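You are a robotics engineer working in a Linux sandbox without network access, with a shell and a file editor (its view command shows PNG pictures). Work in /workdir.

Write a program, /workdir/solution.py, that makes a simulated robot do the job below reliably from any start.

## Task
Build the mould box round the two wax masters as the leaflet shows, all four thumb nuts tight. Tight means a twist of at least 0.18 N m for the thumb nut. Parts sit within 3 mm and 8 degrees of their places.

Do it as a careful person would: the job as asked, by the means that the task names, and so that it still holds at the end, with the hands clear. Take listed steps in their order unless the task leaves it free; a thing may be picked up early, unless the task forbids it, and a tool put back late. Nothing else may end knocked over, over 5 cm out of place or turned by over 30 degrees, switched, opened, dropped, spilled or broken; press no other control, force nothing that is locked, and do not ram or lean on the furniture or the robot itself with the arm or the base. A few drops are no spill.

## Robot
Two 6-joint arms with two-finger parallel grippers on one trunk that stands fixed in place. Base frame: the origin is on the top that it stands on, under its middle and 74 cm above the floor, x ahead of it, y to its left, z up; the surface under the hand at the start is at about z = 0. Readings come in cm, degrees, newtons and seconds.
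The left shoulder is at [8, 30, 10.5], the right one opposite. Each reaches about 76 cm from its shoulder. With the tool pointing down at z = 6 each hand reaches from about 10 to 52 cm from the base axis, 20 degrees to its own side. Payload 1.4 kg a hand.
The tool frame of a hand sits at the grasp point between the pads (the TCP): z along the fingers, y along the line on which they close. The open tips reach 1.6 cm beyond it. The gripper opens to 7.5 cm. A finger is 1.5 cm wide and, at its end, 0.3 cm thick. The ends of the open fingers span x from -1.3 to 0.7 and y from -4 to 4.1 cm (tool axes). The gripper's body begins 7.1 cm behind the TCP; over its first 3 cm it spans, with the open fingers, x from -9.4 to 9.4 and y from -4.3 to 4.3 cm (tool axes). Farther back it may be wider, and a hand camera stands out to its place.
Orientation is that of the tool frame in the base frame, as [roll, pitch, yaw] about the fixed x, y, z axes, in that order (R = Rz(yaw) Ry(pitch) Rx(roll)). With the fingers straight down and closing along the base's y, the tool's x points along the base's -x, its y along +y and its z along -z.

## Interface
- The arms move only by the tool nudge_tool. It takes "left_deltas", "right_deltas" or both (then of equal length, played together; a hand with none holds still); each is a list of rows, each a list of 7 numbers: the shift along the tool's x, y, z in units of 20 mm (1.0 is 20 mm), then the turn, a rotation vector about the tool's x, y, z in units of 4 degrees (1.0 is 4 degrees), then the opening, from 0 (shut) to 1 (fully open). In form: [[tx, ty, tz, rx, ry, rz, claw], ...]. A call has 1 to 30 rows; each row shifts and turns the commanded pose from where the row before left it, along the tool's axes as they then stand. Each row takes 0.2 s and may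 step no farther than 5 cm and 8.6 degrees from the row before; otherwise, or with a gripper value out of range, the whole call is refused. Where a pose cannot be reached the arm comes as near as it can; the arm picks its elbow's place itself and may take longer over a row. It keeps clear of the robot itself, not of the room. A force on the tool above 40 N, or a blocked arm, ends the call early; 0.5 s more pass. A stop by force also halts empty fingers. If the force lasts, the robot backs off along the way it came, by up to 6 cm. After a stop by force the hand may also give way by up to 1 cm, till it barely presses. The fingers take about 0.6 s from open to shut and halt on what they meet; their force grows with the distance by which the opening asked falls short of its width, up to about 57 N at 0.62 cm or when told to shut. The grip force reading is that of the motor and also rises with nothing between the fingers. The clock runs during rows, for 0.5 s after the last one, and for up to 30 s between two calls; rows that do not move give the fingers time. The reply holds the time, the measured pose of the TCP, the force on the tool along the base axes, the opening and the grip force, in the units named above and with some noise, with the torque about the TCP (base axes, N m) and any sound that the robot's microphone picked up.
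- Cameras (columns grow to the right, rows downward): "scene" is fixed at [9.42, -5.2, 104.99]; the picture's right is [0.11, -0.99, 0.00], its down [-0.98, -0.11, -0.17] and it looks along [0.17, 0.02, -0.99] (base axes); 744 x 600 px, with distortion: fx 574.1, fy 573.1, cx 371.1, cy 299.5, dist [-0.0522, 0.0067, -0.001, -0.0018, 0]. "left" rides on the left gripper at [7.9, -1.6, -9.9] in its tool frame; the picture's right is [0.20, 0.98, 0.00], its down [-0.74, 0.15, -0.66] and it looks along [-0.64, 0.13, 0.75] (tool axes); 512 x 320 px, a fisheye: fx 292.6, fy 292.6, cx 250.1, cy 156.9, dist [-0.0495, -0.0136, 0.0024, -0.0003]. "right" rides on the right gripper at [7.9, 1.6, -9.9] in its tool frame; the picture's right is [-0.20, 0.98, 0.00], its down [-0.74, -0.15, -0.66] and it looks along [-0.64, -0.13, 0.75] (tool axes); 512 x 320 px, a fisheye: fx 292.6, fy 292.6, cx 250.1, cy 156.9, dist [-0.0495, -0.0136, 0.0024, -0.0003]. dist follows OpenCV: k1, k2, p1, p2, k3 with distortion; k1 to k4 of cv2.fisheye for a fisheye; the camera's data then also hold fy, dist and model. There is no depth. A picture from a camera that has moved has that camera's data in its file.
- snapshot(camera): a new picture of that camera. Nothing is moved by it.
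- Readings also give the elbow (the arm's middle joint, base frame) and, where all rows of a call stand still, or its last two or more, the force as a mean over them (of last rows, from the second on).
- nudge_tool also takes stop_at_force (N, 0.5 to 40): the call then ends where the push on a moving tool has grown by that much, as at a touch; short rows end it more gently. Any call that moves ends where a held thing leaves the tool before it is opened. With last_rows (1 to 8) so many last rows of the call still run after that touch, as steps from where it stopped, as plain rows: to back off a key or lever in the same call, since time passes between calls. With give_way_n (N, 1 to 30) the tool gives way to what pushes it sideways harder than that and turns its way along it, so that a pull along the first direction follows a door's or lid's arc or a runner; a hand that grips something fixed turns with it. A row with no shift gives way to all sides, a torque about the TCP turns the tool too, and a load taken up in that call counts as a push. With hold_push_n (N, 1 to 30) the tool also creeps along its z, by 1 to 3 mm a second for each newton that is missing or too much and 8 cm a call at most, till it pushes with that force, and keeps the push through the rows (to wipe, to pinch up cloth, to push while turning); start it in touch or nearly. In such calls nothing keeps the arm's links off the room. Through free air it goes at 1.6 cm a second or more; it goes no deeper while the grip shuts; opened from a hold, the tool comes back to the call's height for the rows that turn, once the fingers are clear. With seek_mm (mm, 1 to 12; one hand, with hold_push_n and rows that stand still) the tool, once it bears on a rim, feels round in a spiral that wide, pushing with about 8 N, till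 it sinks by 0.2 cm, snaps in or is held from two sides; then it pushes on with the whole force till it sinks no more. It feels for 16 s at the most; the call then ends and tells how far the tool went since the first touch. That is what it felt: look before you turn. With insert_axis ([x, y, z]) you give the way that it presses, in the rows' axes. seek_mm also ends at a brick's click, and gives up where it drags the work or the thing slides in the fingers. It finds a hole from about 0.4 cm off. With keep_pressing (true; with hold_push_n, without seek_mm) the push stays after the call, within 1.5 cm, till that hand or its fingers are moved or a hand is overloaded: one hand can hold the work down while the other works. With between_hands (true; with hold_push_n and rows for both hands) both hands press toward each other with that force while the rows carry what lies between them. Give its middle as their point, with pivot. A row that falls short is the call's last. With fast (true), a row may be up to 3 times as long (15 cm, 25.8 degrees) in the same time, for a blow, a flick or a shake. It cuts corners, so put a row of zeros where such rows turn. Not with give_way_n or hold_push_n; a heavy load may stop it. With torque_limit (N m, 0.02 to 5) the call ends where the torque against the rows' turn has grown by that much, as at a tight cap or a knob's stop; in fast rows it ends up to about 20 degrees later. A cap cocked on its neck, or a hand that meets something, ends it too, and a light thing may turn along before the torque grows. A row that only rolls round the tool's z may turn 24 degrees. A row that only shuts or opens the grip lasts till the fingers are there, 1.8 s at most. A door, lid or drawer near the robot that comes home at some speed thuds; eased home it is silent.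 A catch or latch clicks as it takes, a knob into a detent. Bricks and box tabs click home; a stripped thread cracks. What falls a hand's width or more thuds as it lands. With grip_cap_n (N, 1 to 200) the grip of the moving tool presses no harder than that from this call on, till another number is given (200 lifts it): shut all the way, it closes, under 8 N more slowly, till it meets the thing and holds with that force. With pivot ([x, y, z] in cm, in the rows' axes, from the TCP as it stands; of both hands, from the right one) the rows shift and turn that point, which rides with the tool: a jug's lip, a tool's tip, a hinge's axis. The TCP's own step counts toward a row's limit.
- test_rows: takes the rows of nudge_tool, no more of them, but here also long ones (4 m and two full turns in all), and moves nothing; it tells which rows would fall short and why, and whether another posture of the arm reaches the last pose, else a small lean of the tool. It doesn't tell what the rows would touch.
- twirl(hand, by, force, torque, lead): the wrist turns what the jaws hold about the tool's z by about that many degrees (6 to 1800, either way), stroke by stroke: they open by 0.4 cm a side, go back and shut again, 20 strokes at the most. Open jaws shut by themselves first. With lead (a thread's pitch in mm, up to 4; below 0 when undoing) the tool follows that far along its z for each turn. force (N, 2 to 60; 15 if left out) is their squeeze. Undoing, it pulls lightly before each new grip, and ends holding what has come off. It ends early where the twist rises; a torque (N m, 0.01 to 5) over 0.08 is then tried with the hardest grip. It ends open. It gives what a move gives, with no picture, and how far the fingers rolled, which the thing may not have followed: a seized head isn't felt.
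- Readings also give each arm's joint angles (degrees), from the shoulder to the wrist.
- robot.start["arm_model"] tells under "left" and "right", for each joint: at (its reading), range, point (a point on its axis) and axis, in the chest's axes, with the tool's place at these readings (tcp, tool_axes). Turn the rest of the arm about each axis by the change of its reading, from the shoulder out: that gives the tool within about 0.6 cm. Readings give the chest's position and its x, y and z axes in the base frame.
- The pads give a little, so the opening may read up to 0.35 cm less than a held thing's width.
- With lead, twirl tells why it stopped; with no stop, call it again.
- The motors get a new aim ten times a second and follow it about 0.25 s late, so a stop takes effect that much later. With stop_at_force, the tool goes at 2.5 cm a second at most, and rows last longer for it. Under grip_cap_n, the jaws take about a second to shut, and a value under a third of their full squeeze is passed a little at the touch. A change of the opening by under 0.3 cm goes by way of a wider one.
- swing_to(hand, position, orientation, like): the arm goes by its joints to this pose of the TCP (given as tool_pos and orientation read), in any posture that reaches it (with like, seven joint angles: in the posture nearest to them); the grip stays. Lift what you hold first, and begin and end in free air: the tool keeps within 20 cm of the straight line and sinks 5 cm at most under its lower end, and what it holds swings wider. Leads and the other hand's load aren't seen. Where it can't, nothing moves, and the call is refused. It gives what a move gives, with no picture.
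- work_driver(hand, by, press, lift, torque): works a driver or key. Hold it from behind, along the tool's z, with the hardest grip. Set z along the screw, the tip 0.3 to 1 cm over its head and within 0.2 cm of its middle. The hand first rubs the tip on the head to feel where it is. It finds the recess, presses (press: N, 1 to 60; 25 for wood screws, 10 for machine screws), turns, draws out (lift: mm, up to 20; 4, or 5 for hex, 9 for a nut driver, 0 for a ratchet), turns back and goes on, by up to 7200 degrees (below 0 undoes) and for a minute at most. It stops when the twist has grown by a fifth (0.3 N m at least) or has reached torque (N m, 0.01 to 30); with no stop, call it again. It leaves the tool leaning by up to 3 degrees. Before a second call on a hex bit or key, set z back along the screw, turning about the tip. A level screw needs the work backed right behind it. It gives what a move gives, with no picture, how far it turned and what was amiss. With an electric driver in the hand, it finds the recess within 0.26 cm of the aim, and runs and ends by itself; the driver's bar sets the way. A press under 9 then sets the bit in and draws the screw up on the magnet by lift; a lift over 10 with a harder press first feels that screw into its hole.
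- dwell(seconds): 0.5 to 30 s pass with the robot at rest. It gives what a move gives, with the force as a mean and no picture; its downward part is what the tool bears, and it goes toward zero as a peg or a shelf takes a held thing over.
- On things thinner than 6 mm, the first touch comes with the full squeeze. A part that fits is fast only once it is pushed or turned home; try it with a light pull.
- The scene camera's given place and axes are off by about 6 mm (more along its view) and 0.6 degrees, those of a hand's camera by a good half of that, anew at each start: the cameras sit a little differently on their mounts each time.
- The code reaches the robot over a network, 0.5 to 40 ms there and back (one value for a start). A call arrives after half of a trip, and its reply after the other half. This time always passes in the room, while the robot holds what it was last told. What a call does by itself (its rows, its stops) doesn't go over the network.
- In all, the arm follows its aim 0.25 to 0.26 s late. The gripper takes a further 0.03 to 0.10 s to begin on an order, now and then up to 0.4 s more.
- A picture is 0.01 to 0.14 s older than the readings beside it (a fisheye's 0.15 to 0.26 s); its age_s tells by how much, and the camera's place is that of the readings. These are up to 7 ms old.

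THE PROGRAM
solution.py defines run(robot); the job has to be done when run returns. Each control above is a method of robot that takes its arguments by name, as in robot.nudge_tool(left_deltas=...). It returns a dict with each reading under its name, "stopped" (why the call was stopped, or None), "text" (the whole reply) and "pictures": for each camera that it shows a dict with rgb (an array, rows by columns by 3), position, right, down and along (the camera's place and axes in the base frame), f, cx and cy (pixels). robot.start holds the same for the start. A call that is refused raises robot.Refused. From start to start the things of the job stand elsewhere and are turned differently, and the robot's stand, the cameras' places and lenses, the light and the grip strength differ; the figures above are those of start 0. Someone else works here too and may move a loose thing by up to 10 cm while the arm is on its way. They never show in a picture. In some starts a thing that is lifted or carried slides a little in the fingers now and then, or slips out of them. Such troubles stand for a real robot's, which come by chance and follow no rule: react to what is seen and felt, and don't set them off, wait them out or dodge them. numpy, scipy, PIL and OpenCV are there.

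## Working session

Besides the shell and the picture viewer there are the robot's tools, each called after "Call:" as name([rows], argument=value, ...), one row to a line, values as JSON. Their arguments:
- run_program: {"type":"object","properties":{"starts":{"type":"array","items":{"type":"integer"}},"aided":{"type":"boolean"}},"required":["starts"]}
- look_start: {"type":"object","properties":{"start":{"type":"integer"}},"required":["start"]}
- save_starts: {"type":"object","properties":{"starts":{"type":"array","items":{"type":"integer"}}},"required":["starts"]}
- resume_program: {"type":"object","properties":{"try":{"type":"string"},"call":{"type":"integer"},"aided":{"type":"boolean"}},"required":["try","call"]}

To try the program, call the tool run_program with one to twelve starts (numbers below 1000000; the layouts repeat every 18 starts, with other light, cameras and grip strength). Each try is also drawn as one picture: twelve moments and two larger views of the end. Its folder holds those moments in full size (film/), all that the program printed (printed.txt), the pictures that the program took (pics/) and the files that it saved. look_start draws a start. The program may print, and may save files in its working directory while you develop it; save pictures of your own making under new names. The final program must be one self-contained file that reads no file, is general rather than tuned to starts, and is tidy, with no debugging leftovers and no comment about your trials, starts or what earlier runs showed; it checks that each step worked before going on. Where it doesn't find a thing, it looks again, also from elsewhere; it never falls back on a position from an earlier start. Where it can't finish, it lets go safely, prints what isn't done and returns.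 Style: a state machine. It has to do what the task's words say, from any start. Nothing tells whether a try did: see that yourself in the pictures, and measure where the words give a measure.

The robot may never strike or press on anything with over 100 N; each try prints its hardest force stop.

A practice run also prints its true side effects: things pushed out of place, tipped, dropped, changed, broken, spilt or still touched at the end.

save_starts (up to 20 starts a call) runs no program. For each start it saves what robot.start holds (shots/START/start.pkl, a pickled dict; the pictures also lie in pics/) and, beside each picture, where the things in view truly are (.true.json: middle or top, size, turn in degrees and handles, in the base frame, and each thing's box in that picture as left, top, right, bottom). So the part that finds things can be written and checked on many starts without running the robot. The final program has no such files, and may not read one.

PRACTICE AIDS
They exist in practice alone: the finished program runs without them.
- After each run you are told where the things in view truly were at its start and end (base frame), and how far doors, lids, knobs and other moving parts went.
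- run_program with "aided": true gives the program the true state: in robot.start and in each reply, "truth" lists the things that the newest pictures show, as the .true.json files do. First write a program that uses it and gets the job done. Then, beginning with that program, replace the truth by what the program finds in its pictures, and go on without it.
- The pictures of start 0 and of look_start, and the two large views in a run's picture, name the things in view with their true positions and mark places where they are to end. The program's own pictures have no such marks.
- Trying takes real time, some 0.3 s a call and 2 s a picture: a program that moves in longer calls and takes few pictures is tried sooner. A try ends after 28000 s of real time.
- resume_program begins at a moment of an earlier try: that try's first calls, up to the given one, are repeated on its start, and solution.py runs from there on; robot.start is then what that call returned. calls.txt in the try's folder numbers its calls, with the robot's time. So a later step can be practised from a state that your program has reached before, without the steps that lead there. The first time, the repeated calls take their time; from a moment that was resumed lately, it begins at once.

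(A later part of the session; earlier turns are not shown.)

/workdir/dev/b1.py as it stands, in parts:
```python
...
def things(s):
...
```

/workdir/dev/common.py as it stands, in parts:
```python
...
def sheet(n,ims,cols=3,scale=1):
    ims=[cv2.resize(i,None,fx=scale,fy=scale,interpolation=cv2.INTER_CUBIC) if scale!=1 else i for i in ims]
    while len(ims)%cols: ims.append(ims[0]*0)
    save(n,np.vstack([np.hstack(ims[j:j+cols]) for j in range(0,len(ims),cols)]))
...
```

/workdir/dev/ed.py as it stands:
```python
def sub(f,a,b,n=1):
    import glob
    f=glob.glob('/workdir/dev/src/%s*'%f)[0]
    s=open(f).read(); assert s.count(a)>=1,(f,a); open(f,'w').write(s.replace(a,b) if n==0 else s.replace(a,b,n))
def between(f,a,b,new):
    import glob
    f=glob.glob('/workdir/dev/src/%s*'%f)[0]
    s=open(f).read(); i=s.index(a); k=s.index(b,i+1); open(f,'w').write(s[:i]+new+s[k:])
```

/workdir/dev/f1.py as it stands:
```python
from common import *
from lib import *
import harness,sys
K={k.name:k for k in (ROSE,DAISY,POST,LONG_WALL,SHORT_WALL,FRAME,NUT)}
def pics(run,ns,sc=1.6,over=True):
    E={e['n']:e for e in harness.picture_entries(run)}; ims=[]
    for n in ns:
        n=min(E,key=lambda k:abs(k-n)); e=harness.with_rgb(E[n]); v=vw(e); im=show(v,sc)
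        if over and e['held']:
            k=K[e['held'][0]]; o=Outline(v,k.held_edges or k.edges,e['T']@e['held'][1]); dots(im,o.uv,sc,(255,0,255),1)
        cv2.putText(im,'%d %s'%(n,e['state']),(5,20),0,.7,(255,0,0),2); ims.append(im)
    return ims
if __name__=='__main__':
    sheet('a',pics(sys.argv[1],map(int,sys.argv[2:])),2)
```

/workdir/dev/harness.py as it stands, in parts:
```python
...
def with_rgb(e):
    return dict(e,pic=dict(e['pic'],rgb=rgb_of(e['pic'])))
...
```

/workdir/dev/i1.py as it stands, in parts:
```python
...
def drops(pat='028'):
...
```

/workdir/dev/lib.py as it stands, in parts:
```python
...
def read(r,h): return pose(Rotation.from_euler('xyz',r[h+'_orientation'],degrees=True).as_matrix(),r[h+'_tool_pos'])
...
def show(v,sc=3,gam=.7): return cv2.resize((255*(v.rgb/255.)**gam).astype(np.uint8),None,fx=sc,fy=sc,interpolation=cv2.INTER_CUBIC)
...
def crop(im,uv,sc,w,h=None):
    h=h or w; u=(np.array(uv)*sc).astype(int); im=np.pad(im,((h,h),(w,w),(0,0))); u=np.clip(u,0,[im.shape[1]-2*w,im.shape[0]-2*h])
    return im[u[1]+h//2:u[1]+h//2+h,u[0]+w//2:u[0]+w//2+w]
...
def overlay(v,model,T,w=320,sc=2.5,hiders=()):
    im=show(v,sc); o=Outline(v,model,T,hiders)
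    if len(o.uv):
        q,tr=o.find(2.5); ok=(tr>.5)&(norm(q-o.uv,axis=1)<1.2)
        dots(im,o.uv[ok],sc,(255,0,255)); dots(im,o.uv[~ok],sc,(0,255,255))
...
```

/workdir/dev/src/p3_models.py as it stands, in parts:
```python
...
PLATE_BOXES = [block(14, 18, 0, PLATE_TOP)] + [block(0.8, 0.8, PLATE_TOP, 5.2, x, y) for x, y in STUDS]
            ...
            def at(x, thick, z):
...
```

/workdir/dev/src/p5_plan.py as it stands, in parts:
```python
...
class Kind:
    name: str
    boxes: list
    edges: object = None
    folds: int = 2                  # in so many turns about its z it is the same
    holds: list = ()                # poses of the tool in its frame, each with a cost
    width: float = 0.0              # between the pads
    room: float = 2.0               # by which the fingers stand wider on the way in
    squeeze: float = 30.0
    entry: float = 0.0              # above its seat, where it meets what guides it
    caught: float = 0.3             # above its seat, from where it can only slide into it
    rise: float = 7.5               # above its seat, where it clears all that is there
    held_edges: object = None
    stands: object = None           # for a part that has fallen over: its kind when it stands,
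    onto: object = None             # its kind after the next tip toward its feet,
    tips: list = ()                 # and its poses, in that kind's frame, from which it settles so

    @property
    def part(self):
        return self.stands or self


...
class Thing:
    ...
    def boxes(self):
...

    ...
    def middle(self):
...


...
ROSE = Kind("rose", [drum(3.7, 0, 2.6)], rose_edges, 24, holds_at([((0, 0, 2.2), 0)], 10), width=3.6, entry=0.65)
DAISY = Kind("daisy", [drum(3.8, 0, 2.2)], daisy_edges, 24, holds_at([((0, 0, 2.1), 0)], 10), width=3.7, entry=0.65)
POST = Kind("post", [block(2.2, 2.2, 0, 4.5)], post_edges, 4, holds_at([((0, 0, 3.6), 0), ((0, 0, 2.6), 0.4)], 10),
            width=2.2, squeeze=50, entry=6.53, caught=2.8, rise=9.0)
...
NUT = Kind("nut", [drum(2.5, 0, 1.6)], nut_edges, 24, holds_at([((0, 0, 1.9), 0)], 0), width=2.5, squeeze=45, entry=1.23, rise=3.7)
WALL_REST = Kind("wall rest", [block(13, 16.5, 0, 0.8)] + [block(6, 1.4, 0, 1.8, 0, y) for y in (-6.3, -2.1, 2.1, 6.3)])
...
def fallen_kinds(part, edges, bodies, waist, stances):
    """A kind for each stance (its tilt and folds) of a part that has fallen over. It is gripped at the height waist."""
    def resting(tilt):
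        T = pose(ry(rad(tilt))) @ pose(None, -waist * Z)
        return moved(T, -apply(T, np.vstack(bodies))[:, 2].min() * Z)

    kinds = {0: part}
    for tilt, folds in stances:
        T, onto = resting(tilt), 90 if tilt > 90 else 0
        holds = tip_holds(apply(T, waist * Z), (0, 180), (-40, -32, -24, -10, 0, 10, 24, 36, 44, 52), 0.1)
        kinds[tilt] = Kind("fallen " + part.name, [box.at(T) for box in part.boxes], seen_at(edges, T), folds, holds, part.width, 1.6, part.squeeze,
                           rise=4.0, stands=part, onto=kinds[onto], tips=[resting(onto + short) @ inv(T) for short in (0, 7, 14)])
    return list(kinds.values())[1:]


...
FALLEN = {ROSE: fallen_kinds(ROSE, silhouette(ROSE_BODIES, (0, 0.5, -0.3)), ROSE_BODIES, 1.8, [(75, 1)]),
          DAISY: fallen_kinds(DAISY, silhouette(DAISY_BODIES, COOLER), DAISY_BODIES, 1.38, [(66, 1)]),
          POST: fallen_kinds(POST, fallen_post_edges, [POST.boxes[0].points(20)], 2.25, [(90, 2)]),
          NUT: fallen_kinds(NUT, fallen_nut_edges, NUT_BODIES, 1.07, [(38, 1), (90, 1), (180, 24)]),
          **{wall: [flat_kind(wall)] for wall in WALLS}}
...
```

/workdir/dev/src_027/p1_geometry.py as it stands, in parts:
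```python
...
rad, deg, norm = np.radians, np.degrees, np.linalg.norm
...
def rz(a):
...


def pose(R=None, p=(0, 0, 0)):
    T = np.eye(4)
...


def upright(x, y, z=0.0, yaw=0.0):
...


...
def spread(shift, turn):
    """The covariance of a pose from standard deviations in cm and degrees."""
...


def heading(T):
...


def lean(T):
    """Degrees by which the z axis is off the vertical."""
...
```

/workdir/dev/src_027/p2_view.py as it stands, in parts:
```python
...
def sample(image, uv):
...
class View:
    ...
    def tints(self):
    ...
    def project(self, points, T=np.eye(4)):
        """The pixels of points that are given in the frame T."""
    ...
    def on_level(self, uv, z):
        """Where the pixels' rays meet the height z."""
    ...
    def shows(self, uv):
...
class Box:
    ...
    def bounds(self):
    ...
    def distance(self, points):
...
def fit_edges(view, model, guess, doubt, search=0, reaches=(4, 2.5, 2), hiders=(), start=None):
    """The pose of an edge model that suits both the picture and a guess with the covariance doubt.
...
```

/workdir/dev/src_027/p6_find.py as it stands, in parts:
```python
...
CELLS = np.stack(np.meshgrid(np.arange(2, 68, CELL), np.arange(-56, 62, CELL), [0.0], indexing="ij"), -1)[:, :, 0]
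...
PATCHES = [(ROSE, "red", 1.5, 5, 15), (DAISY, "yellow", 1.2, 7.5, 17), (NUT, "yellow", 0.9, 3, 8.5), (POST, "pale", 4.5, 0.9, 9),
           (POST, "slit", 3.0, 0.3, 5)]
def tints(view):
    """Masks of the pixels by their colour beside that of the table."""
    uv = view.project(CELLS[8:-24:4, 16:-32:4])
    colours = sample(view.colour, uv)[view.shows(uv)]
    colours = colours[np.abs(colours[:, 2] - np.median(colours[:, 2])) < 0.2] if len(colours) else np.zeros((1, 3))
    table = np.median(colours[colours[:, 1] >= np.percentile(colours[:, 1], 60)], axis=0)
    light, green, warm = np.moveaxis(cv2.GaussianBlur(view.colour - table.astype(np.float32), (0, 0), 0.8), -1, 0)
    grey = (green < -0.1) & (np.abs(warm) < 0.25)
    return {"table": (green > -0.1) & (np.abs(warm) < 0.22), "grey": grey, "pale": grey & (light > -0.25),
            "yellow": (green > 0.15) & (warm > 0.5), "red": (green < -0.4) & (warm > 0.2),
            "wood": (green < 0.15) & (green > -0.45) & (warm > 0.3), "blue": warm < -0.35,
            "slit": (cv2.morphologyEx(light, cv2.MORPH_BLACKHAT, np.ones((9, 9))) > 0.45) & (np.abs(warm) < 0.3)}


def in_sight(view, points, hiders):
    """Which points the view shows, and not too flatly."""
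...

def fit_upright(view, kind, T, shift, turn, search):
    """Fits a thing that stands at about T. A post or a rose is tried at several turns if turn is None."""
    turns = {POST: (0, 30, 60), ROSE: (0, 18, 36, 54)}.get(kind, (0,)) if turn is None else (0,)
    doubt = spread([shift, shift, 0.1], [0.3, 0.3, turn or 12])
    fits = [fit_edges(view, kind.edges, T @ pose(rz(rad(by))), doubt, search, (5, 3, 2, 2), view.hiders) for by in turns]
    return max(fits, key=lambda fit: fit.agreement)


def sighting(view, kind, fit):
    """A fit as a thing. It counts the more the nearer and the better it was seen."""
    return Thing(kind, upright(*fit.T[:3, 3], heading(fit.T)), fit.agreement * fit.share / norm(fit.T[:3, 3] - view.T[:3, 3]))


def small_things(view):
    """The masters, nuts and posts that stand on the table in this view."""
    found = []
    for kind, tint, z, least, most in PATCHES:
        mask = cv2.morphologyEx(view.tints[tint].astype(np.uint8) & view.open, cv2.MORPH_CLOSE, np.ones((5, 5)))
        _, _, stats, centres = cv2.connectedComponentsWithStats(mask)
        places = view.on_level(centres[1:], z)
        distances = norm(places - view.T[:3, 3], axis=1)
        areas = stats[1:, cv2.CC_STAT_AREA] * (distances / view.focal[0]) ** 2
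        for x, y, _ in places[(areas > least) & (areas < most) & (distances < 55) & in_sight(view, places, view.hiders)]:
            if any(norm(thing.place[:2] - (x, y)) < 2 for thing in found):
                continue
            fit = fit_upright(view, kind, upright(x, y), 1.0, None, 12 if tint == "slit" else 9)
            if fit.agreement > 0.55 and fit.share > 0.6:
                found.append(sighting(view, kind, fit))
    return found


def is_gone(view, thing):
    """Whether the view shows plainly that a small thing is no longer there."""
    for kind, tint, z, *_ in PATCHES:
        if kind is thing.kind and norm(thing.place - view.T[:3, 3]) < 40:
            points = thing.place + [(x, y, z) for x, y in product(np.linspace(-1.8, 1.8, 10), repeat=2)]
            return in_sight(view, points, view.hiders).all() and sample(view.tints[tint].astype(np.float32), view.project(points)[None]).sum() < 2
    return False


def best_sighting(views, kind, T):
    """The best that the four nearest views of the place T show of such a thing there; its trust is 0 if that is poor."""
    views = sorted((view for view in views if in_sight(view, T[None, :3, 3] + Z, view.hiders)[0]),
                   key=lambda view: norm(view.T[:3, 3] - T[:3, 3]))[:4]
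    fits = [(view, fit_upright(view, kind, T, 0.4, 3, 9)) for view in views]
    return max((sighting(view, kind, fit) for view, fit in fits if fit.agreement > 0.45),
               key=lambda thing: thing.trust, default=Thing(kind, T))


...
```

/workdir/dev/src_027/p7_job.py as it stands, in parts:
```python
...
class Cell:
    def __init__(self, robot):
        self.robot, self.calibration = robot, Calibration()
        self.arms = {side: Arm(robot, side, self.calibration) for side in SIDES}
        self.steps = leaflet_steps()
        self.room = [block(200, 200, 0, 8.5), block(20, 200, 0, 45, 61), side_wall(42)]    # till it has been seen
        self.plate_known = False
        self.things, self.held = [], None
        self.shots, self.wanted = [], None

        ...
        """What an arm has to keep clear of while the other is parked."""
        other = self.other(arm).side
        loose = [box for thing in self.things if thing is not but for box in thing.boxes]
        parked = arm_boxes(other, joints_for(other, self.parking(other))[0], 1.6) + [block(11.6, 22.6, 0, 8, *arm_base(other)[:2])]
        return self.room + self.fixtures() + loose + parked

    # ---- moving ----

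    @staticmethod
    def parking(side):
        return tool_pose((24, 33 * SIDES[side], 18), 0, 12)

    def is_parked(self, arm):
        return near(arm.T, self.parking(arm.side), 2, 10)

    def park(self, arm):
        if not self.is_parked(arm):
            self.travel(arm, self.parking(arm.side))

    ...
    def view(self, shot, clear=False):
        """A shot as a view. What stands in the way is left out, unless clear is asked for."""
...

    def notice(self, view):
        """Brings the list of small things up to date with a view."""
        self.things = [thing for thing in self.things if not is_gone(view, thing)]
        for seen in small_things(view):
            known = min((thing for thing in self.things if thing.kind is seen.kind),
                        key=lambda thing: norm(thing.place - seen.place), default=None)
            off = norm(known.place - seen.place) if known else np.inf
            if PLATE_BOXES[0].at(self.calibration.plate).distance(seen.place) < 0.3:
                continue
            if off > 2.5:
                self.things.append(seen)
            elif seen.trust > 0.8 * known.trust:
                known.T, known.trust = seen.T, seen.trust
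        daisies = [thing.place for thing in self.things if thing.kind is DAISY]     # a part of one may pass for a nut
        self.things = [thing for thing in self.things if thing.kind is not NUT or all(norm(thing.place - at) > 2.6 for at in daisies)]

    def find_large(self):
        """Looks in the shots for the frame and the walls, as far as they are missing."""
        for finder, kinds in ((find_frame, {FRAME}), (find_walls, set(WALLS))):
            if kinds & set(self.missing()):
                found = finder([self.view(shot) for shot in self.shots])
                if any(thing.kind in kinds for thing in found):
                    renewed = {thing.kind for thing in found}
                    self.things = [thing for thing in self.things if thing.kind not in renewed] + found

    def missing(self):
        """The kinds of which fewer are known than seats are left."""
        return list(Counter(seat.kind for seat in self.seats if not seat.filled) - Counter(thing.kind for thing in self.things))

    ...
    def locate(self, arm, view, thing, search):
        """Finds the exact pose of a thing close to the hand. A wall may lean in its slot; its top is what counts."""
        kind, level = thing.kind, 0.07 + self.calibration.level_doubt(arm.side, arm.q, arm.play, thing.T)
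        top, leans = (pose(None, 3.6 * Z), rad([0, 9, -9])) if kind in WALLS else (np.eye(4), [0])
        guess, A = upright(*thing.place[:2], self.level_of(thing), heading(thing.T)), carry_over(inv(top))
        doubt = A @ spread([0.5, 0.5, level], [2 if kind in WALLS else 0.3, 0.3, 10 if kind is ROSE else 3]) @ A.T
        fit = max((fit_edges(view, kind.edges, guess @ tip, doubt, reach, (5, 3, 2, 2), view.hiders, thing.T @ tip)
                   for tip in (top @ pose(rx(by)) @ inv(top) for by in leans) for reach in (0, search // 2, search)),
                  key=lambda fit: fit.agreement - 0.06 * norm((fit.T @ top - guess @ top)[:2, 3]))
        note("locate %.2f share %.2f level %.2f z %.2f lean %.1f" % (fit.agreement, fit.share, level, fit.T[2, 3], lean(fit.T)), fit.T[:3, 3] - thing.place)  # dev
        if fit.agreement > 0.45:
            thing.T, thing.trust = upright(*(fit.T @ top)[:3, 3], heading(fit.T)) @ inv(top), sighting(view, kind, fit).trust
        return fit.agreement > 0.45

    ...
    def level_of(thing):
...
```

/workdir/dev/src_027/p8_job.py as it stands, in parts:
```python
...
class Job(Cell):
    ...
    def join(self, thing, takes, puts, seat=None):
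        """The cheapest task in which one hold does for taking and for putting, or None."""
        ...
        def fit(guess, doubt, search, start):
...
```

View /workdir/v/a.png

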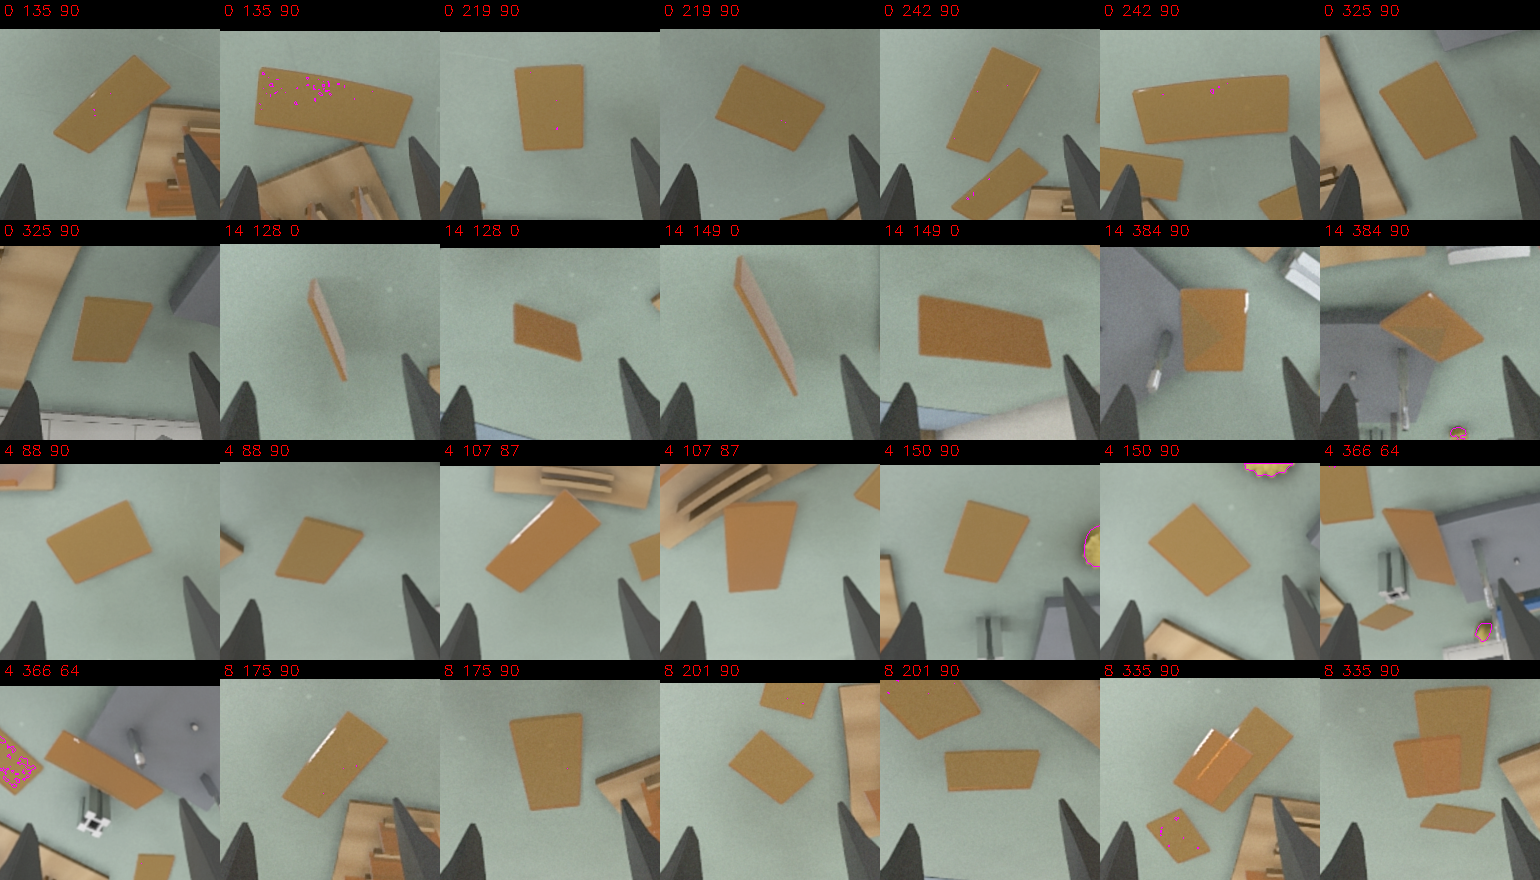

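```bash
cd /workdir/runs; grep -H "SLID\|left the fingers\|leaves\|slipp" */trace.txt | grep -v "^028" | cut -c1-170 | head -40; grep -H "left the" 027*/printed.txt
cd /workdir/dev; cat > i5.py <<'E'
from i1 import *
for d in drops():
    if 'wall' not in d['kind'] or not d['t']: continue
    o=[]
    for e in d['pics'][:3]:
        v=vw(harness.with_rgb(e)); c=np.array(d['t']['centre']); u=v.project(c[None])[0]
        uv = v.project(CELLS[8:-24:4, 16:-32:4]); colours = sample(v.colour, uv)[v.shows(uv)]
        colours = colours[np.abs(colours[:, 2] - np.median(colours[:, 2])) < 0.2]
        table = np.median(colours[colours[:, 1] >= np.percentile(colours[:, 1], 60)], axis=0)
        C=cv2.GaussianBlur(v.colour-table,(0,0),1.5)
        x,y=u.astype(int); o.append(str(C[y,x]))
    R=[T for n,T in e['things'] if n=='wall rest']; w=''
    if R:
        uv=v.project(np.array([(x,y,.8) for x in (-5.5,5.5) for y in (-7,0,7)]),R[0]); s=v.shows(uv)
        if s.any(): w=str(np.median(sample(C,uv[None])[0][s],axis=0))
    print(d['run'][9:],d['t']['tilt'],*o,'wood',w)
E
python3 i5.py
```

```text
023_start15/trace.txt:222 SLID
023_start3/trace.txt:250 SLID
023_start3/trace.txt:264 SLID
023_start3/trace.txt:403 SLID
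023_start3/trace.txt:1663 SLID
023_start7/trace.txt:280 SLID
024_start1/trace.txt:218 SLID
024_start2/trace.txt:208 SLID
024_start5/trace.txt:234 SLID
024_start6/trace.txt:161 SLID
024_start6/trace.txt:413 SLID
024_start6/trace.txt:425 TROUBLE the nut has left the fingers
024_start6/trace.txt:704 SLID
024_start6/trace.txt:706 SLID
024_start6/trace.txt:723 SLID
024_start6/trace.txt:856 SLID
024_start6/trace.txt:860 SLID
024_start6/trace.txt:895 SLID
024_start6/trace.txt:913 SLID
024_start6/trace.txt:931 SLID
024_start6/trace.txt:949 SLID
024_start6/trace.txt:966 SLID
024_start8/trace.txt:130 SLID
026_start12/trace.txt:304 SLID
026_start18/trace.txt:218 SLID
026_start19/trace.txt:205 SLID
026_start24/trace.txt:142 SLID
026_start24/trace.txt:589 SLID
026_start25/trace.txt:207 SLID
026_start9/trace.txt:282 SLID
027_start45/printed.txt:carry: stopped in row 9 (right hand): the held thing left the tool; the comma
027_start49/printed.txt:lift: stopped in row 12 (left hand): the held thing left the tool; the comma
0 90 [-0.42  0.11  0.9 ] [-0.4   0.11  0.89] [-0.42  0.02  0.74] wood [-0.2  -0.09  0.61]
0 90 [-0.38  0.11  0.9 ] [-0.39  0.11  0.9 ] [-0.46  0.1   0.89] wood [-0.24 -0.11  0.69]
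0 90 [-0.41  0.1   0.89] [-0.46  0.11  0.89] [-0.43  0.11  0.9 ] wood [-0.07 -0.07  0.56]
0 90 [-0.31  0.1   0.88] [-0.4   0.08  0.83] [-0.3   0.12  0.88] wood [ 0.03 -0.07  0.62]
14 0 [-0.06 -0.24  0.28] [-0.61 -0.1   0.99] [-0.53 -0.2   0.72] wood [-0.25 -0.1   0.75]
14 0 [-0.08 -0.26  0.3 ] [-0.59 -0.04  1.05] [-0.63 -0.07  0.97] wood 
14 90 [-0.4   0.04  0.86] [-0.47  0.03  0.83] [-0.45  0.02  0.85] wood [-0.08 -0.08  0.6 ]
4 90 [-0.35  0.11  0.89] [-0.4   0.09  0.86] [-0.37  0.1   0.89] wood [-0.01 -0.09  0.52]
4 87 [-0.42 -0.01  1.06] [-0.47 -0.05  0.98] [-0.44  0.    1.06] wood [-0.02 -0.1   0.48]
4 90 [-0.39  0.11  0.89] [-0.39  0.12  0.9 ] [-0.37  0.11  0.9 ] wood [ 0.   -0.06  0.58]
4 64 [-0.44 -0.08  0.88] [-0.47  0.    1.  ] [-0.43 -0.02  1.02] wood [-0.02 -0.06  0.56]
8 90 [-0.43  0.1   0.91] [-0.47  0.08  0.85] [-0.46  0.08  0.89] wood [-0.29 -0.09  0.83]
8 90 [-0.41  0.1   0.89] [-0.47  0.07  0.85] [-0.42  0.1   0.89] wood 
8 90 [-0.44 -0.03  1.12] [-0.5  -0.1   1.04] [-0.46 -0.07  1.1 ] wood [-0.15 -0.09  0.66]
```

```bash
cd /workdir/dev; python3 - <<'E'
from ed import *
# ---- finding
sub('p6','''"blue": warm < -0.35,''','''"blue": warm < -0.35,
            "amber": (warm + 1.2 * green - 0.5 * light > 0.95) & (np.abs(green) < 0.25),''')
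between('p6',"def fit_upright","def is_gone",'''def fit_upright(view, kind, T, shift, turn, search):
    """Fits a thing that stands at about T. It is tried at several turns if turn is None."""
    turns = {POST: (0, 30, 60), ROSE: (0, 18, 36, 54)}.get(kind, range(0, 360 // kind.folds, 15)) if turn is None else (0,)
    doubt = spread([shift, shift, 0.1], [0.3, 0.3, turn or 12])
    fits = [fit_edges(view, kind.edges, T @ pose(rz(rad(by))), doubt, search, (5, 3, 2, 2), view.hiders) for by in turns]
    return max(fits, key=lambda fit: fit.agreement)


def sighting(view, kind, fit, floor):
    """A fit as a thing. It counts the more the nearer and the better it was seen."""
    T = fit.T if floor is None else upright(*fit.T[:3, 3], heading(fit.T))
    return Thing(kind, T, fit.agreement * fit.share / norm(T[:3, 3] - view.T[:3, 3]), floor)


def floor_at(place, floors):
    """The height of the table, or of the box that lies on it there."""
    return max([0.0] + [box.bounds[1][2] for box in floors if box.distance(np.r_[place[:2], box.T[2, 3]]) < 0.3])


def patches(view, tint, z, least, most):
    """The middle pixels of the patches of a tint that have such an area if they are at the height z."""
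    mask = cv2.morphologyEx(view.tints[tint].astype(np.uint8) & view.open, cv2.MORPH_CLOSE, np.ones((5, 5)))
    _, _, stats, centres = cv2.connectedComponentsWithStats(mask)
    distances = norm(view.on_level(centres[1:], z) - view.T[:3, 3], axis=1)
    areas = stats[1:, cv2.CC_STAT_AREA] * (distances / view.focal[0]) ** 2
    return centres[1:][(areas > least) & (areas < most) & (distances < 55)]


def small_things(view, dropped, floors):
    """The masters, nuts and posts that stand on the table. A part that was dropped may lie anyhow, and on one of the floors."""
    found = []
    for part, tint, z, least, most in PATCHES:
        kinds, levels, slack = [part], [0.0], 1
        if part in dropped:
            kinds, levels, slack = kinds + FALLEN[part], levels + [box.bounds[1][2] for box in floors], 1.5
        for uv in patches(view, tint, z, least / slack, most * slack):
            places = [(view.on_level(uv, z + level), level) for level in levels]
            fits = [(kind, fit_upright(view, kind, upright(*place[:2], level), 1.0, None, 12 if tint == "slit" else 9), level)
                    for place, level in places if in_sight(view, place[None], view.hiders)[0] and floor_at(place, floors) == level
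                    and all(norm((thing.middle - place)[:2]) > 2 for thing in found) for kind in kinds]
            fits = [(kind, fit, level) for kind, fit, level in fits if fit.agreement > (0.7 if level or kind.stands else 0.55) and fit.share > 0.6]
            if fits:
                found.append(sighting(view, *max(fits, key=lambda option: option[1].agreement + option[0].shortfall)))
    return found


''')
sub('p6',"max((sighting(view, kind, fit) for view, fit in fits","max((sighting(view, kind, fit, T[2, 3]) for view, fit in fits")
sub('p5',"    held_edges: object = None\n","    held_edges: object = None\n    shortfall: float = 0.0          # of the fit of its edges, beside that of a stance that looks much the same\n")
sub('p5',"rise=4.0, stands=part,","rise=4.0, shortfall=0.1 * (tilt == 180), stands=part,")
# ---- cell
sub('p7',"self.things, self.held = [], None","self.things, self.held, self.dropped = [], None, set()")
between('p7',"    def notice","    def find_large",'''    def notice(self, view):
        """Brings the list of small things up to date with a view."""
        self.things = [thing for thing in self.things if not is_gone(view, thing)]
        floors = [PLATE_BOXES[0].at(self.calibration.plate)] + [thing.boxes[0] for thing in self.things if thing.kind is WALL_REST]
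        for seen in small_things(view, self.dropped, floors):
            known = min((thing for thing in self.things if thing.kind.part is seen.kind.part),
                        key=lambda thing: norm(thing.middle - seen.middle), default=None)
            if known is None or norm(known.middle - seen.middle) > 2.5:
                self.things.append(seen)
            elif seen.trust > 0.8 * known.trust and seen.kind is known.kind:
                known.T, known.trust, known.floor = seen.T, seen.trust, seen.floor
            elif seen.trust > 0.8 * known.trust:
                self.things[self.things.index(known)] = seen
        daisies = [thing.middle for thing in self.things if thing.kind.part is DAISY]     # a part of one may pass for a nut
        self.things = [thing for thing in self.things if thing.kind.part is not NUT or all(norm(thing.middle - at) > 2.6 for at in daisies)]

''')
sub('p7',"Counter(thing.kind for thing in self.things))","Counter(thing.kind.part for thing in self.things))")
sub('p7',"self.level_of(thing)","thing.floor")
sub('p7',"sighting(view, kind, fit).trust","sighting(view, kind, fit, None).trust")
s=open('src/p7_job.py').read(); i=s.index("\n    @staticmethod\n    def level_of"); open('src/p7_job.py','w').write(s[:i])
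E
tail -5 src/p7_job.py; cat h2.py | head -40; cat h4.py; cat f4.py; cat dry.py
```

```text
                  key=lambda fit: fit.agreement - 0.06 * norm((fit.T @ top - guess @ top)[:2, 3]))
        note("locate %.2f share %.2f level %.2f z %.2f lean %.1f" % (fit.agreement, fit.share, level, fit.T[2, 3], lean(fit.T)), fit.T[:3, 3] - thing.place)  # dev
        if fit.agreement > 0.45:
            thing.T, thing.trust = upright(*(fit.T @ top)[:3, 3], heading(fit.T)) @ inv(top), sighting(view, kind, fit, None).trust
        return fit.agreement > 0.45
from f1 import *
import glob,lib,time,pickle
def stock(run):
    f=glob.glob('/workdir/runs/%s/ck/*_take_stock'%run)[0]; n=int(os.path.basename(f)[:4])
    f2=[g for g in sorted(glob.glob('/workdir/runs/%s/ck/*'%run)) if g>f][0]
    j=harness.restore(f,vars(lib)); j2=harness.restore(f2,vars(lib)); j.things=[t for t in j2.things if t.kind is LEAFLET]; j.plate_known=True
    tr={}
    for e in harness.entries(run):
        if e['n']>n: break
        for t in e['r'].get('truth',[]): tr[t['name'],round(t['centre'][0]),round(t['centre'][1])]=t
    return j,list(tr.values())
RUNS=[os.path.basename(r) for r in sorted(glob.glob('/workdir/runs/02[46]_*'))]
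NAME={'rose':'rose','daisy':'daisy','post':'post','nut':'nut'}
def check(runs):
  for run in runs:
    j,tr=stock(run); pl=[t for t in tr if 'plate' in t['name']][0]; off=j.calibration.plate[:2,3]-pl['centre'][:2]
    tr=[(k,np.array(t['centre'][:2])+off) for t in tr for k in NAME if k in t['name']]; cnt=[0]*len(tr); bad=[]; t0=time.time()
    for sh in j.shots:
        for s in lib.small_things(j.view(sh)):
            d=[norm(s.place[:2]-p)+99*(k!=s.kind.name) for k,p in tr]; i=np.argmin(d)
            if d[i]<2: cnt[i]+=1
            else: bad.append((s.kind.name,*s.place[:2].round().tolist(),round(d[i],1)))
    print(run,len(j.shots),' '.join('%s%d'%(k[0],c) for (k,p),c in sorted(zip(tr,cnt),key=lambda a:a[0][0])),bad,'%.0fs'%(time.time()-t0),flush=True)
if __name__=='__main__': check(sys.argv[1:] or RUNS)
from h2 import *
ims=[]
for run in RUNS:
    j,tr=stock(run); pl=[t for t in tr if 'plate' in t['name']][0]; off=j.calibration.plate[:2,3]-pl['centre'][:2]
    tr=[(k,np.array(t['centre'][:2])+off) for t in tr for k in NAME if k in t['name']]; cnt=[0]*len(tr); t0=time.time(); nb=0
    for sh in j.shots:
        v=j.view(sh)
        for s in lib.small_things(v):
            d=[norm(s.place[:2]-p)+99*(k!=s.kind.name) for k,p in tr]; i=np.argmin(d)
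            if d[i]<2: cnt[i]+=1
            else:
                nb+=1; im=overlay(v,s.kind.edges,s.T,200,2); cv2.putText(im,'%s %s'%(run[4:],s.kind.name),(3,15),0,.5,(255,0,0),1); ims.append(cv2.resize(im,(200,200)))
    print(run[4:],' '.join('%s%d'%(k[0],c) for (k,p),c in sorted(zip(tr,cnt),key=lambda a:a[0][0])),'bad',nb,'%.0fs'%(time.time()-t0),flush=True)
if ims: sheet('a',ims[:35],7)
from f3 import *
import lib,time
def job_at(run,e):
    j=ck(run,e['n']); a=j.arm=j.arms[e['h']]; a.q,a.play,a.gap=e['q'],e['play'],e['gap']; return j,a,Shot(a.side,harness.with_rgb(e)['pic'],a.q,a.play,a.gap)
if __name__=='__main__':
  L=[]; lib.note=lambda *a:L.append(' '.join(map(str,a)))
  for run in ('023_start3','023_start7','023_start15'):
    for e in harness.picture_entries(run):
        if e['n']>410 : break
        if e['state'] in('lift',) :
          for up in (0,.6,1.4):
            if up and e['held'][0] not in('long wall','short wall','frame') and run!='023_start3': continue
            j,a,sh=job_at(run,e); j.held.T=j.task.gripped=inv(a.T)@moved(a.T@j.task.gripped,up*Z); g0=j.task.gripped
            L.clear(); t=time.time(); j.check_hold(sh)
            d=(a.T@j.held.T-a.T@g0)[:3,3]
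            if not up: print('\n'+run[4:],e['n'],e['held'][0],end=': ')
            print(L[0][10:14],L[1][10:14],'S' if len(L)>2 else '-',d+up*Z,'%.1f'%lean(a.T@j.held.T@inv(a.T@g0)),end=' | ')
from common import *
import lib,sys,time,traceback
from lib import *
from b1 import things
PL={0:(32.5,-5.5,-9.3),1:(32.5,-15.5,-5.8),2:(32.5,-15.5,-4.6),3:(32.5,4.5,4.5),4:(32.5,-5.5,-2),5:(32.5,-10.5,-11),6:(32.5,-.5,9),7:(27.5,-10.5,-4.5),8:(32.5,-5.5,-5),9:(32.5,4.5,7),10:(32.5,-5.5,-3),11:(27.5,-10.5,-9),12:(27.5,-.5,-2),13:(32.5,4.5,4.5),14:(32.5,-.5,0),15:(32.5,-.5,7),16:(32.5,4.5,7),17:(32.5,-5.5,-5.4)}
class Fake:
    class Refused(Exception): pass
    def __init__(s,st): s.start=st; s.T={h:read(st,h) for h in SIDES}; s.gap={h:7.5 for h in SIDES}; s.clock=0; s.n=0; s.state=''; s.pics=0
    def reply(s):
        r=dict(stopped='torque' if s.state=='spin' and s.gap[s.job.arm.side]<3 and s.job.task.seat.proud<.01 else None,text='',clock=s.clock)
        for h,T in s.T.items(): r.update({h+'_tool_pos':T[:3,3],h+'_orientation':Rotation.from_matrix(T[:3,:3]).as_euler('xyz',degrees=True),h+'_finger_gap':s.gap[h],h+'_ft_force':np.zeros(3),h+'_ft_torque':np.array([0,0,.5*(s.gap[h]<3 and s.state=='tighten')])})
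        return r
    def nudge_tool(s,**k):
        for h in SIDES:
            for r in k.get(h+'_deltas',[]):
                f=3 if k.get('fast') else 1; assert norm(r[:3])*2<5*f and norm(r[3:6])*4<8.6*f
                s.T[h]=s.T[h]@step_by(np.r_[np.array(r[:3])*2,rad(np.array(r[3:6])*4)]); s.clock+=.2
                s.gap[h]=r[6]*7.5 or (s.job.task.thing.kind.width if s.job.task else 2.5)
                if joints_for(h,s.T[h])[1]<-1: out.append('LIMIT:'+s.state)
        s.clock+=.5; s.n+=1; return s.reply()
    def snapshot(s,camera): s.pics+=1; return s.start
lib.FRICTION*=0
class Dry(Job):
    def view(s,*a): return View(s.robot.start['pictures']['left'],np.eye(4))
    def sight(s,*a): return True
    def locate(s,*a): return True
    def notice(s,*a): pass
    def check_hold(s,*a): pass
    def measure_nut(s,*a): pass
    def inspect(s): s.task.seat.filled=True; return s.choose
    def push_home(s,at,st): s.arm.lead(at(st),[at(0)]); return True
    def start_thread(s,T):
        h=s.height; s.height=lambda:0; Job.start_thread(s,T); del s.height; return True
def note(*a):
    if a[0]=='task': out.append('%s%s%s/%s%s'%(a[1][0],a[3][0].upper(),a[4].split()[3],a[4].split()[1],'*' if a[-1]=='RELAY' else '')+('(%s)'%a[-2][6:] if a[1]=='nut' else ''))
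    if a[0]=='spin': out.append('[%s%s:%d]'%(a[1][0].upper(),a[2][5:],a[4]))
lib.note=note
def setup(s):
    r=Fake(load(s)); j=r.job=Dry(r); x,y,ly=PL[s]
    j.calibration.guess_plate(upright(x,y),.1,.1); j.plate_known=True; j.room=[side_wall(y+59),block(20,300,0,100,81)]
    j.things=[Thing(WALL_REST,t.T) if t.kind.name=='rest' else t for t in things(s)]+[Thing(LEAFLET,upright(x+27,ly))]
    j.things+=[Thing(FRAME_REST,moved(t.T,-1.2*Z)) for t in j.things if t.kind is FRAME]
    return r,j
out=[]
for s in map(int,sys.argv[1:] if __name__=='__main__' else []):
    out=[]; t0=time.time(); r,j=setup(s)
    j.searches=9; st=j.choose; r.state='park'
    if j.missing(): j.steps=[[e for e in step if e.kind not in j.missing() or e is not [f for f in step if f.kind is e.kind][0]] for step in j.steps]
    try:
        for a in j.arms.values(): j.park(a)
        while st: r.state=st.__name__; st=j.step(st)
    except Exception: traceback.print_exc()
    print(s,' '.join(out),'| %ds %d calls %d pics cpu %d'%(r.clock,r.n,r.pics,time.time()-t0),flush=True)
```

```bash
cd /workdir/dev; python3 - <<'E'
from ed import *
between('p6',"def patches","def is_gone",'''def patches(view, tint, z, least, most):
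    """The pixels of each patch of a tint that has such an area if it is at the height z."""
    mask = cv2.morphologyEx(view.tints[tint].astype(np.uint8) & view.open, cv2.MORPH_CLOSE, np.ones((5, 5)))
    _, labels, stats, centres = cv2.connectedComponentsWithStats(mask)
    distances = norm(view.on_level(centres, z) - view.T[:3, 3], axis=1)
    areas = stats[:, cv2.CC_STAT_AREA] * (distances / view.focal[0]) ** 2
    return [np.argwhere(labels == k)[:, ::-1] for k in np.flatnonzero((areas > least) & (areas < most) & (distances < 55)) if k]


def footings(view, pixels, z, floors, levels):
    """The poses, on those of the levels that are there, of a thing whose middle shows at the height z in these pixels."""
    places = [(view.on_level(pixels.mean(axis=0), z + level), level) for level in levels]
    return [upright(*place[:2], level) for place, level in places
            if in_sight(view, place[None], view.hiders)[0] and floor_at(place, floors) == level]


def small_things(view, dropped, floors):
    """The masters, nuts and posts that stand on the table. A part that was dropped may lie anyhow, and on one of the floors."""
    found = []
    for part, tint, z, least, most in PATCHES:
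        kinds, levels, slack = [part], [0.0], 1
        if part in dropped:
            kinds, levels, slack = kinds + FALLEN[part], levels + [box.bounds[1][2] for box in floors], 1.5
        for pixels in patches(view, tint, z, least / slack, most * slack):
            fits = [(kind, fit_upright(view, kind, T, 1.0, None, 12 if tint == "slit" else 9), T[2, 3])
                    for T in footings(view, pixels, z, floors, levels) for kind in kinds
                    if all(norm(thing.middle[:2] - T[:2, 3]) > 2 for thing in found)]
            fits = [(kind, fit, level) for kind, fit, level in fits if fit.agreement > (0.7 if level or kind.stands else 0.55) and fit.share > 0.6]
            if fits:
                found.append(sighting(view, *max(fits, key=lambda option: option[1].agreement + option[0].shortfall)))
    return found


def stray_walls(view, floors):
    """The walls that stand free, lie flat, or lean on something."""
    found, levels = [], [0.0] + [box.bounds[1][2] for box in floors]
    for pixels in patches(view, "amber", 1, 10, 80):
        points = view.on_level(pixels, 1)[:, :2]
        way = np.linalg.eigh(np.cov(points.T))[1][:, 1]
        turn, fits = pose(rz(np.arctan2(way[1], way[0]))), []
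        for wall in WALLS:
            flat, = FALLEN[wall]
            fits += [(wall, fit_upright(view, wall, T, 1.0, None, 9), T[2, 3]) for T in footings(view, pixels, 2.2, floors, levels)]
            fits += [(flat, fit_upright(view, flat, T @ turn, 1.0, 12, 9), T[2, 3]) for T in footings(view, pixels, 0.3, floors, levels)]
            if in_sight(view, np.r_[points.mean(axis=0), 1][None], view.hiders)[0]:
                guess = upright(*points.mean(axis=0), 0.7) @ turn
                fits.append((flat, fit_edges(view, flat.edges, guess, spread([1, 1, 0.4], [15, 8, 12]), 9, (12, 8, 5, 3, 2, 2), view.hiders), None))
        fits = [option for option in fits if option[1].agreement > 0.7 and option[1].share > 0.6]
        if fits:
            found.append(sighting(view, *max(fits, key=lambda option: option[1].agreement - 0.08 * (option[2] is None))))
    return found


''')
E
cat > i6.py <<'E'
from i1 import *
import time
ims=[]
for d in drops():
    if 'wall' not in d['kind'] or not d['t']: continue
    t=d['t']; o=[]; t0=time.time()
    for e in d['pics'][:3]:
        v=vw(harness.with_rgb(e)); c=np.array(t['centre'])
        floors=[PLATE_BOXES[0].at(e['plate'])]+[WALL_REST.boxes[0].at(T) for n,T in e['things'] if n=='wall rest']
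        F=stray_walls(v,floors)
        s=min(F,key=lambda s:norm(s.middle-c),default=None)
        if s is None or norm(s.middle-c)>4: o.append('-'); im=crop(show(v,1),v.project(c[None])[0],1,200)
        else:
            o.append('%s f=%s %s lean%.0f a%.2f'%(''.join(w[0] for w in s.kind.name.split()),s.floor,s.middle-c,lean(s.T),s.trust*norm(s.place-v.T[:3,3]))); im=cv2.resize(overlay(v,s.kind.edges,s.T,300,1.5),(200,200))
        ims.append(im)
    print(d['kind'][0],t['tilt'],' | '.join(o),'%.0fs'%(time.time()-t0))
sheet('a',ims,9)
E
python3 i6.py
```

```text
l 90 flw f=0.0 [-0.18 -0.18  0.02] lean0 a0.98 | flw f=0.0 [-0.19 -0.16  0.12] lean0 a0.97 | fsw f=0.0 [-1.62  1.03  0.03] lean0 a0.75 2s
s 90 fsw f=0.0 [-0.06  0.03 -0.01] lean0 a0.97 | fsw f=0.0 [-0.11  0.    0.01] lean0 a0.99 | fsw f=0.0 [-0.2   0.11 -0.  ] lean0 a0.99 2s
l 90 flw f=0.0 [-0.18 -0.07 -0.04] lean0 a0.99 | flw f=0.0 [-0.2  -0.08  0.15] lean0 a0.96 | flw f=0.0 [-0.26 -0.18  0.01] lean0 a0.96 3s
s 90 fsw f=0.0 [ 0.16 -0.14  0.02] lean0 a0.99 | fsw f=0.0 [ 0.32 -0.06 -0.01] lean0 a0.98 | fsw f=0.0 [ 0.15 -0.    0.02] lean0 a0.99 2s
s 0 - | - | - 1s
l 0 - | - | flw f=None [ 0.66 -1.23 -1.11] lean9 a0.79 2s
s 90 fsw f=1.6 [-0.22 -0.1  -0.03] lean0 a0.89 | fsw f=1.6 [-0.28 -0.   -0.03] lean0 a0.91 | fsw f=1.6 [-0.27 -0.2   0.01] lean0 a0.96 1s
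s 90 fsw f=0.0 [-0.6  -0.84  0.03] lean0 a0.98 | fsw f=0.0 [-0.46 -0.99 -0.  ] lean0 a0.96 | fsw f=0.0 [-0.58 -0.86  0.01] lean0 a0.98 2s
l 87 flw f=0.0 [-0.4  -0.87 -0.39] lean0 a0.76 | fsw f=None [-2.03  0.46  0.29] lean4 a0.74 | flw f=0.0 [-0.69 -1.22 -0.44] lean0 a0.92 3s
s 90 fsw f=0.0 [-0.51 -0.5   0.01] lean0 a0.98 | fsw f=0.0 [-0.59 -0.52 -0.01] lean0 a0.99 | fsw f=0.0 [-0.62 -0.52  0.06] lean0 a0.96 3s
l 64 flw f=None [-0.19 -0.65 -0.18] lean26 a0.98 | flw f=None [-0.47 -0.61 -0.17] lean27 a0.98 | flw f=None [-0.43 -0.59 -0.11] lean26 a0.85 4s
l 90 flw f=0.0 [-0.19  0.1  -0.02] lean0 a0.88 | flw f=0.0 [-0.03  0.08 -0.01] lean0 a0.98 | flw f=0.0 [-0.1   0.19  0.03] lean0 a0.99 2s
s 90 fsw f=0.0 [-0.18  0.15  0.01] lean0 a0.99 | fsw f=0.0 [-0.06  0.07  0.08] lean0 a0.94 | fsw f=0.0 [-0.21  0.17  0.02] lean0 a0.95 3s
s 90 flw f=0.0 [-0.59  2.5  -0.44] lean0 a0.83 | - | flw f=0.0 [-0.5   2.62 -0.36] lean0 a0.70 2s
```

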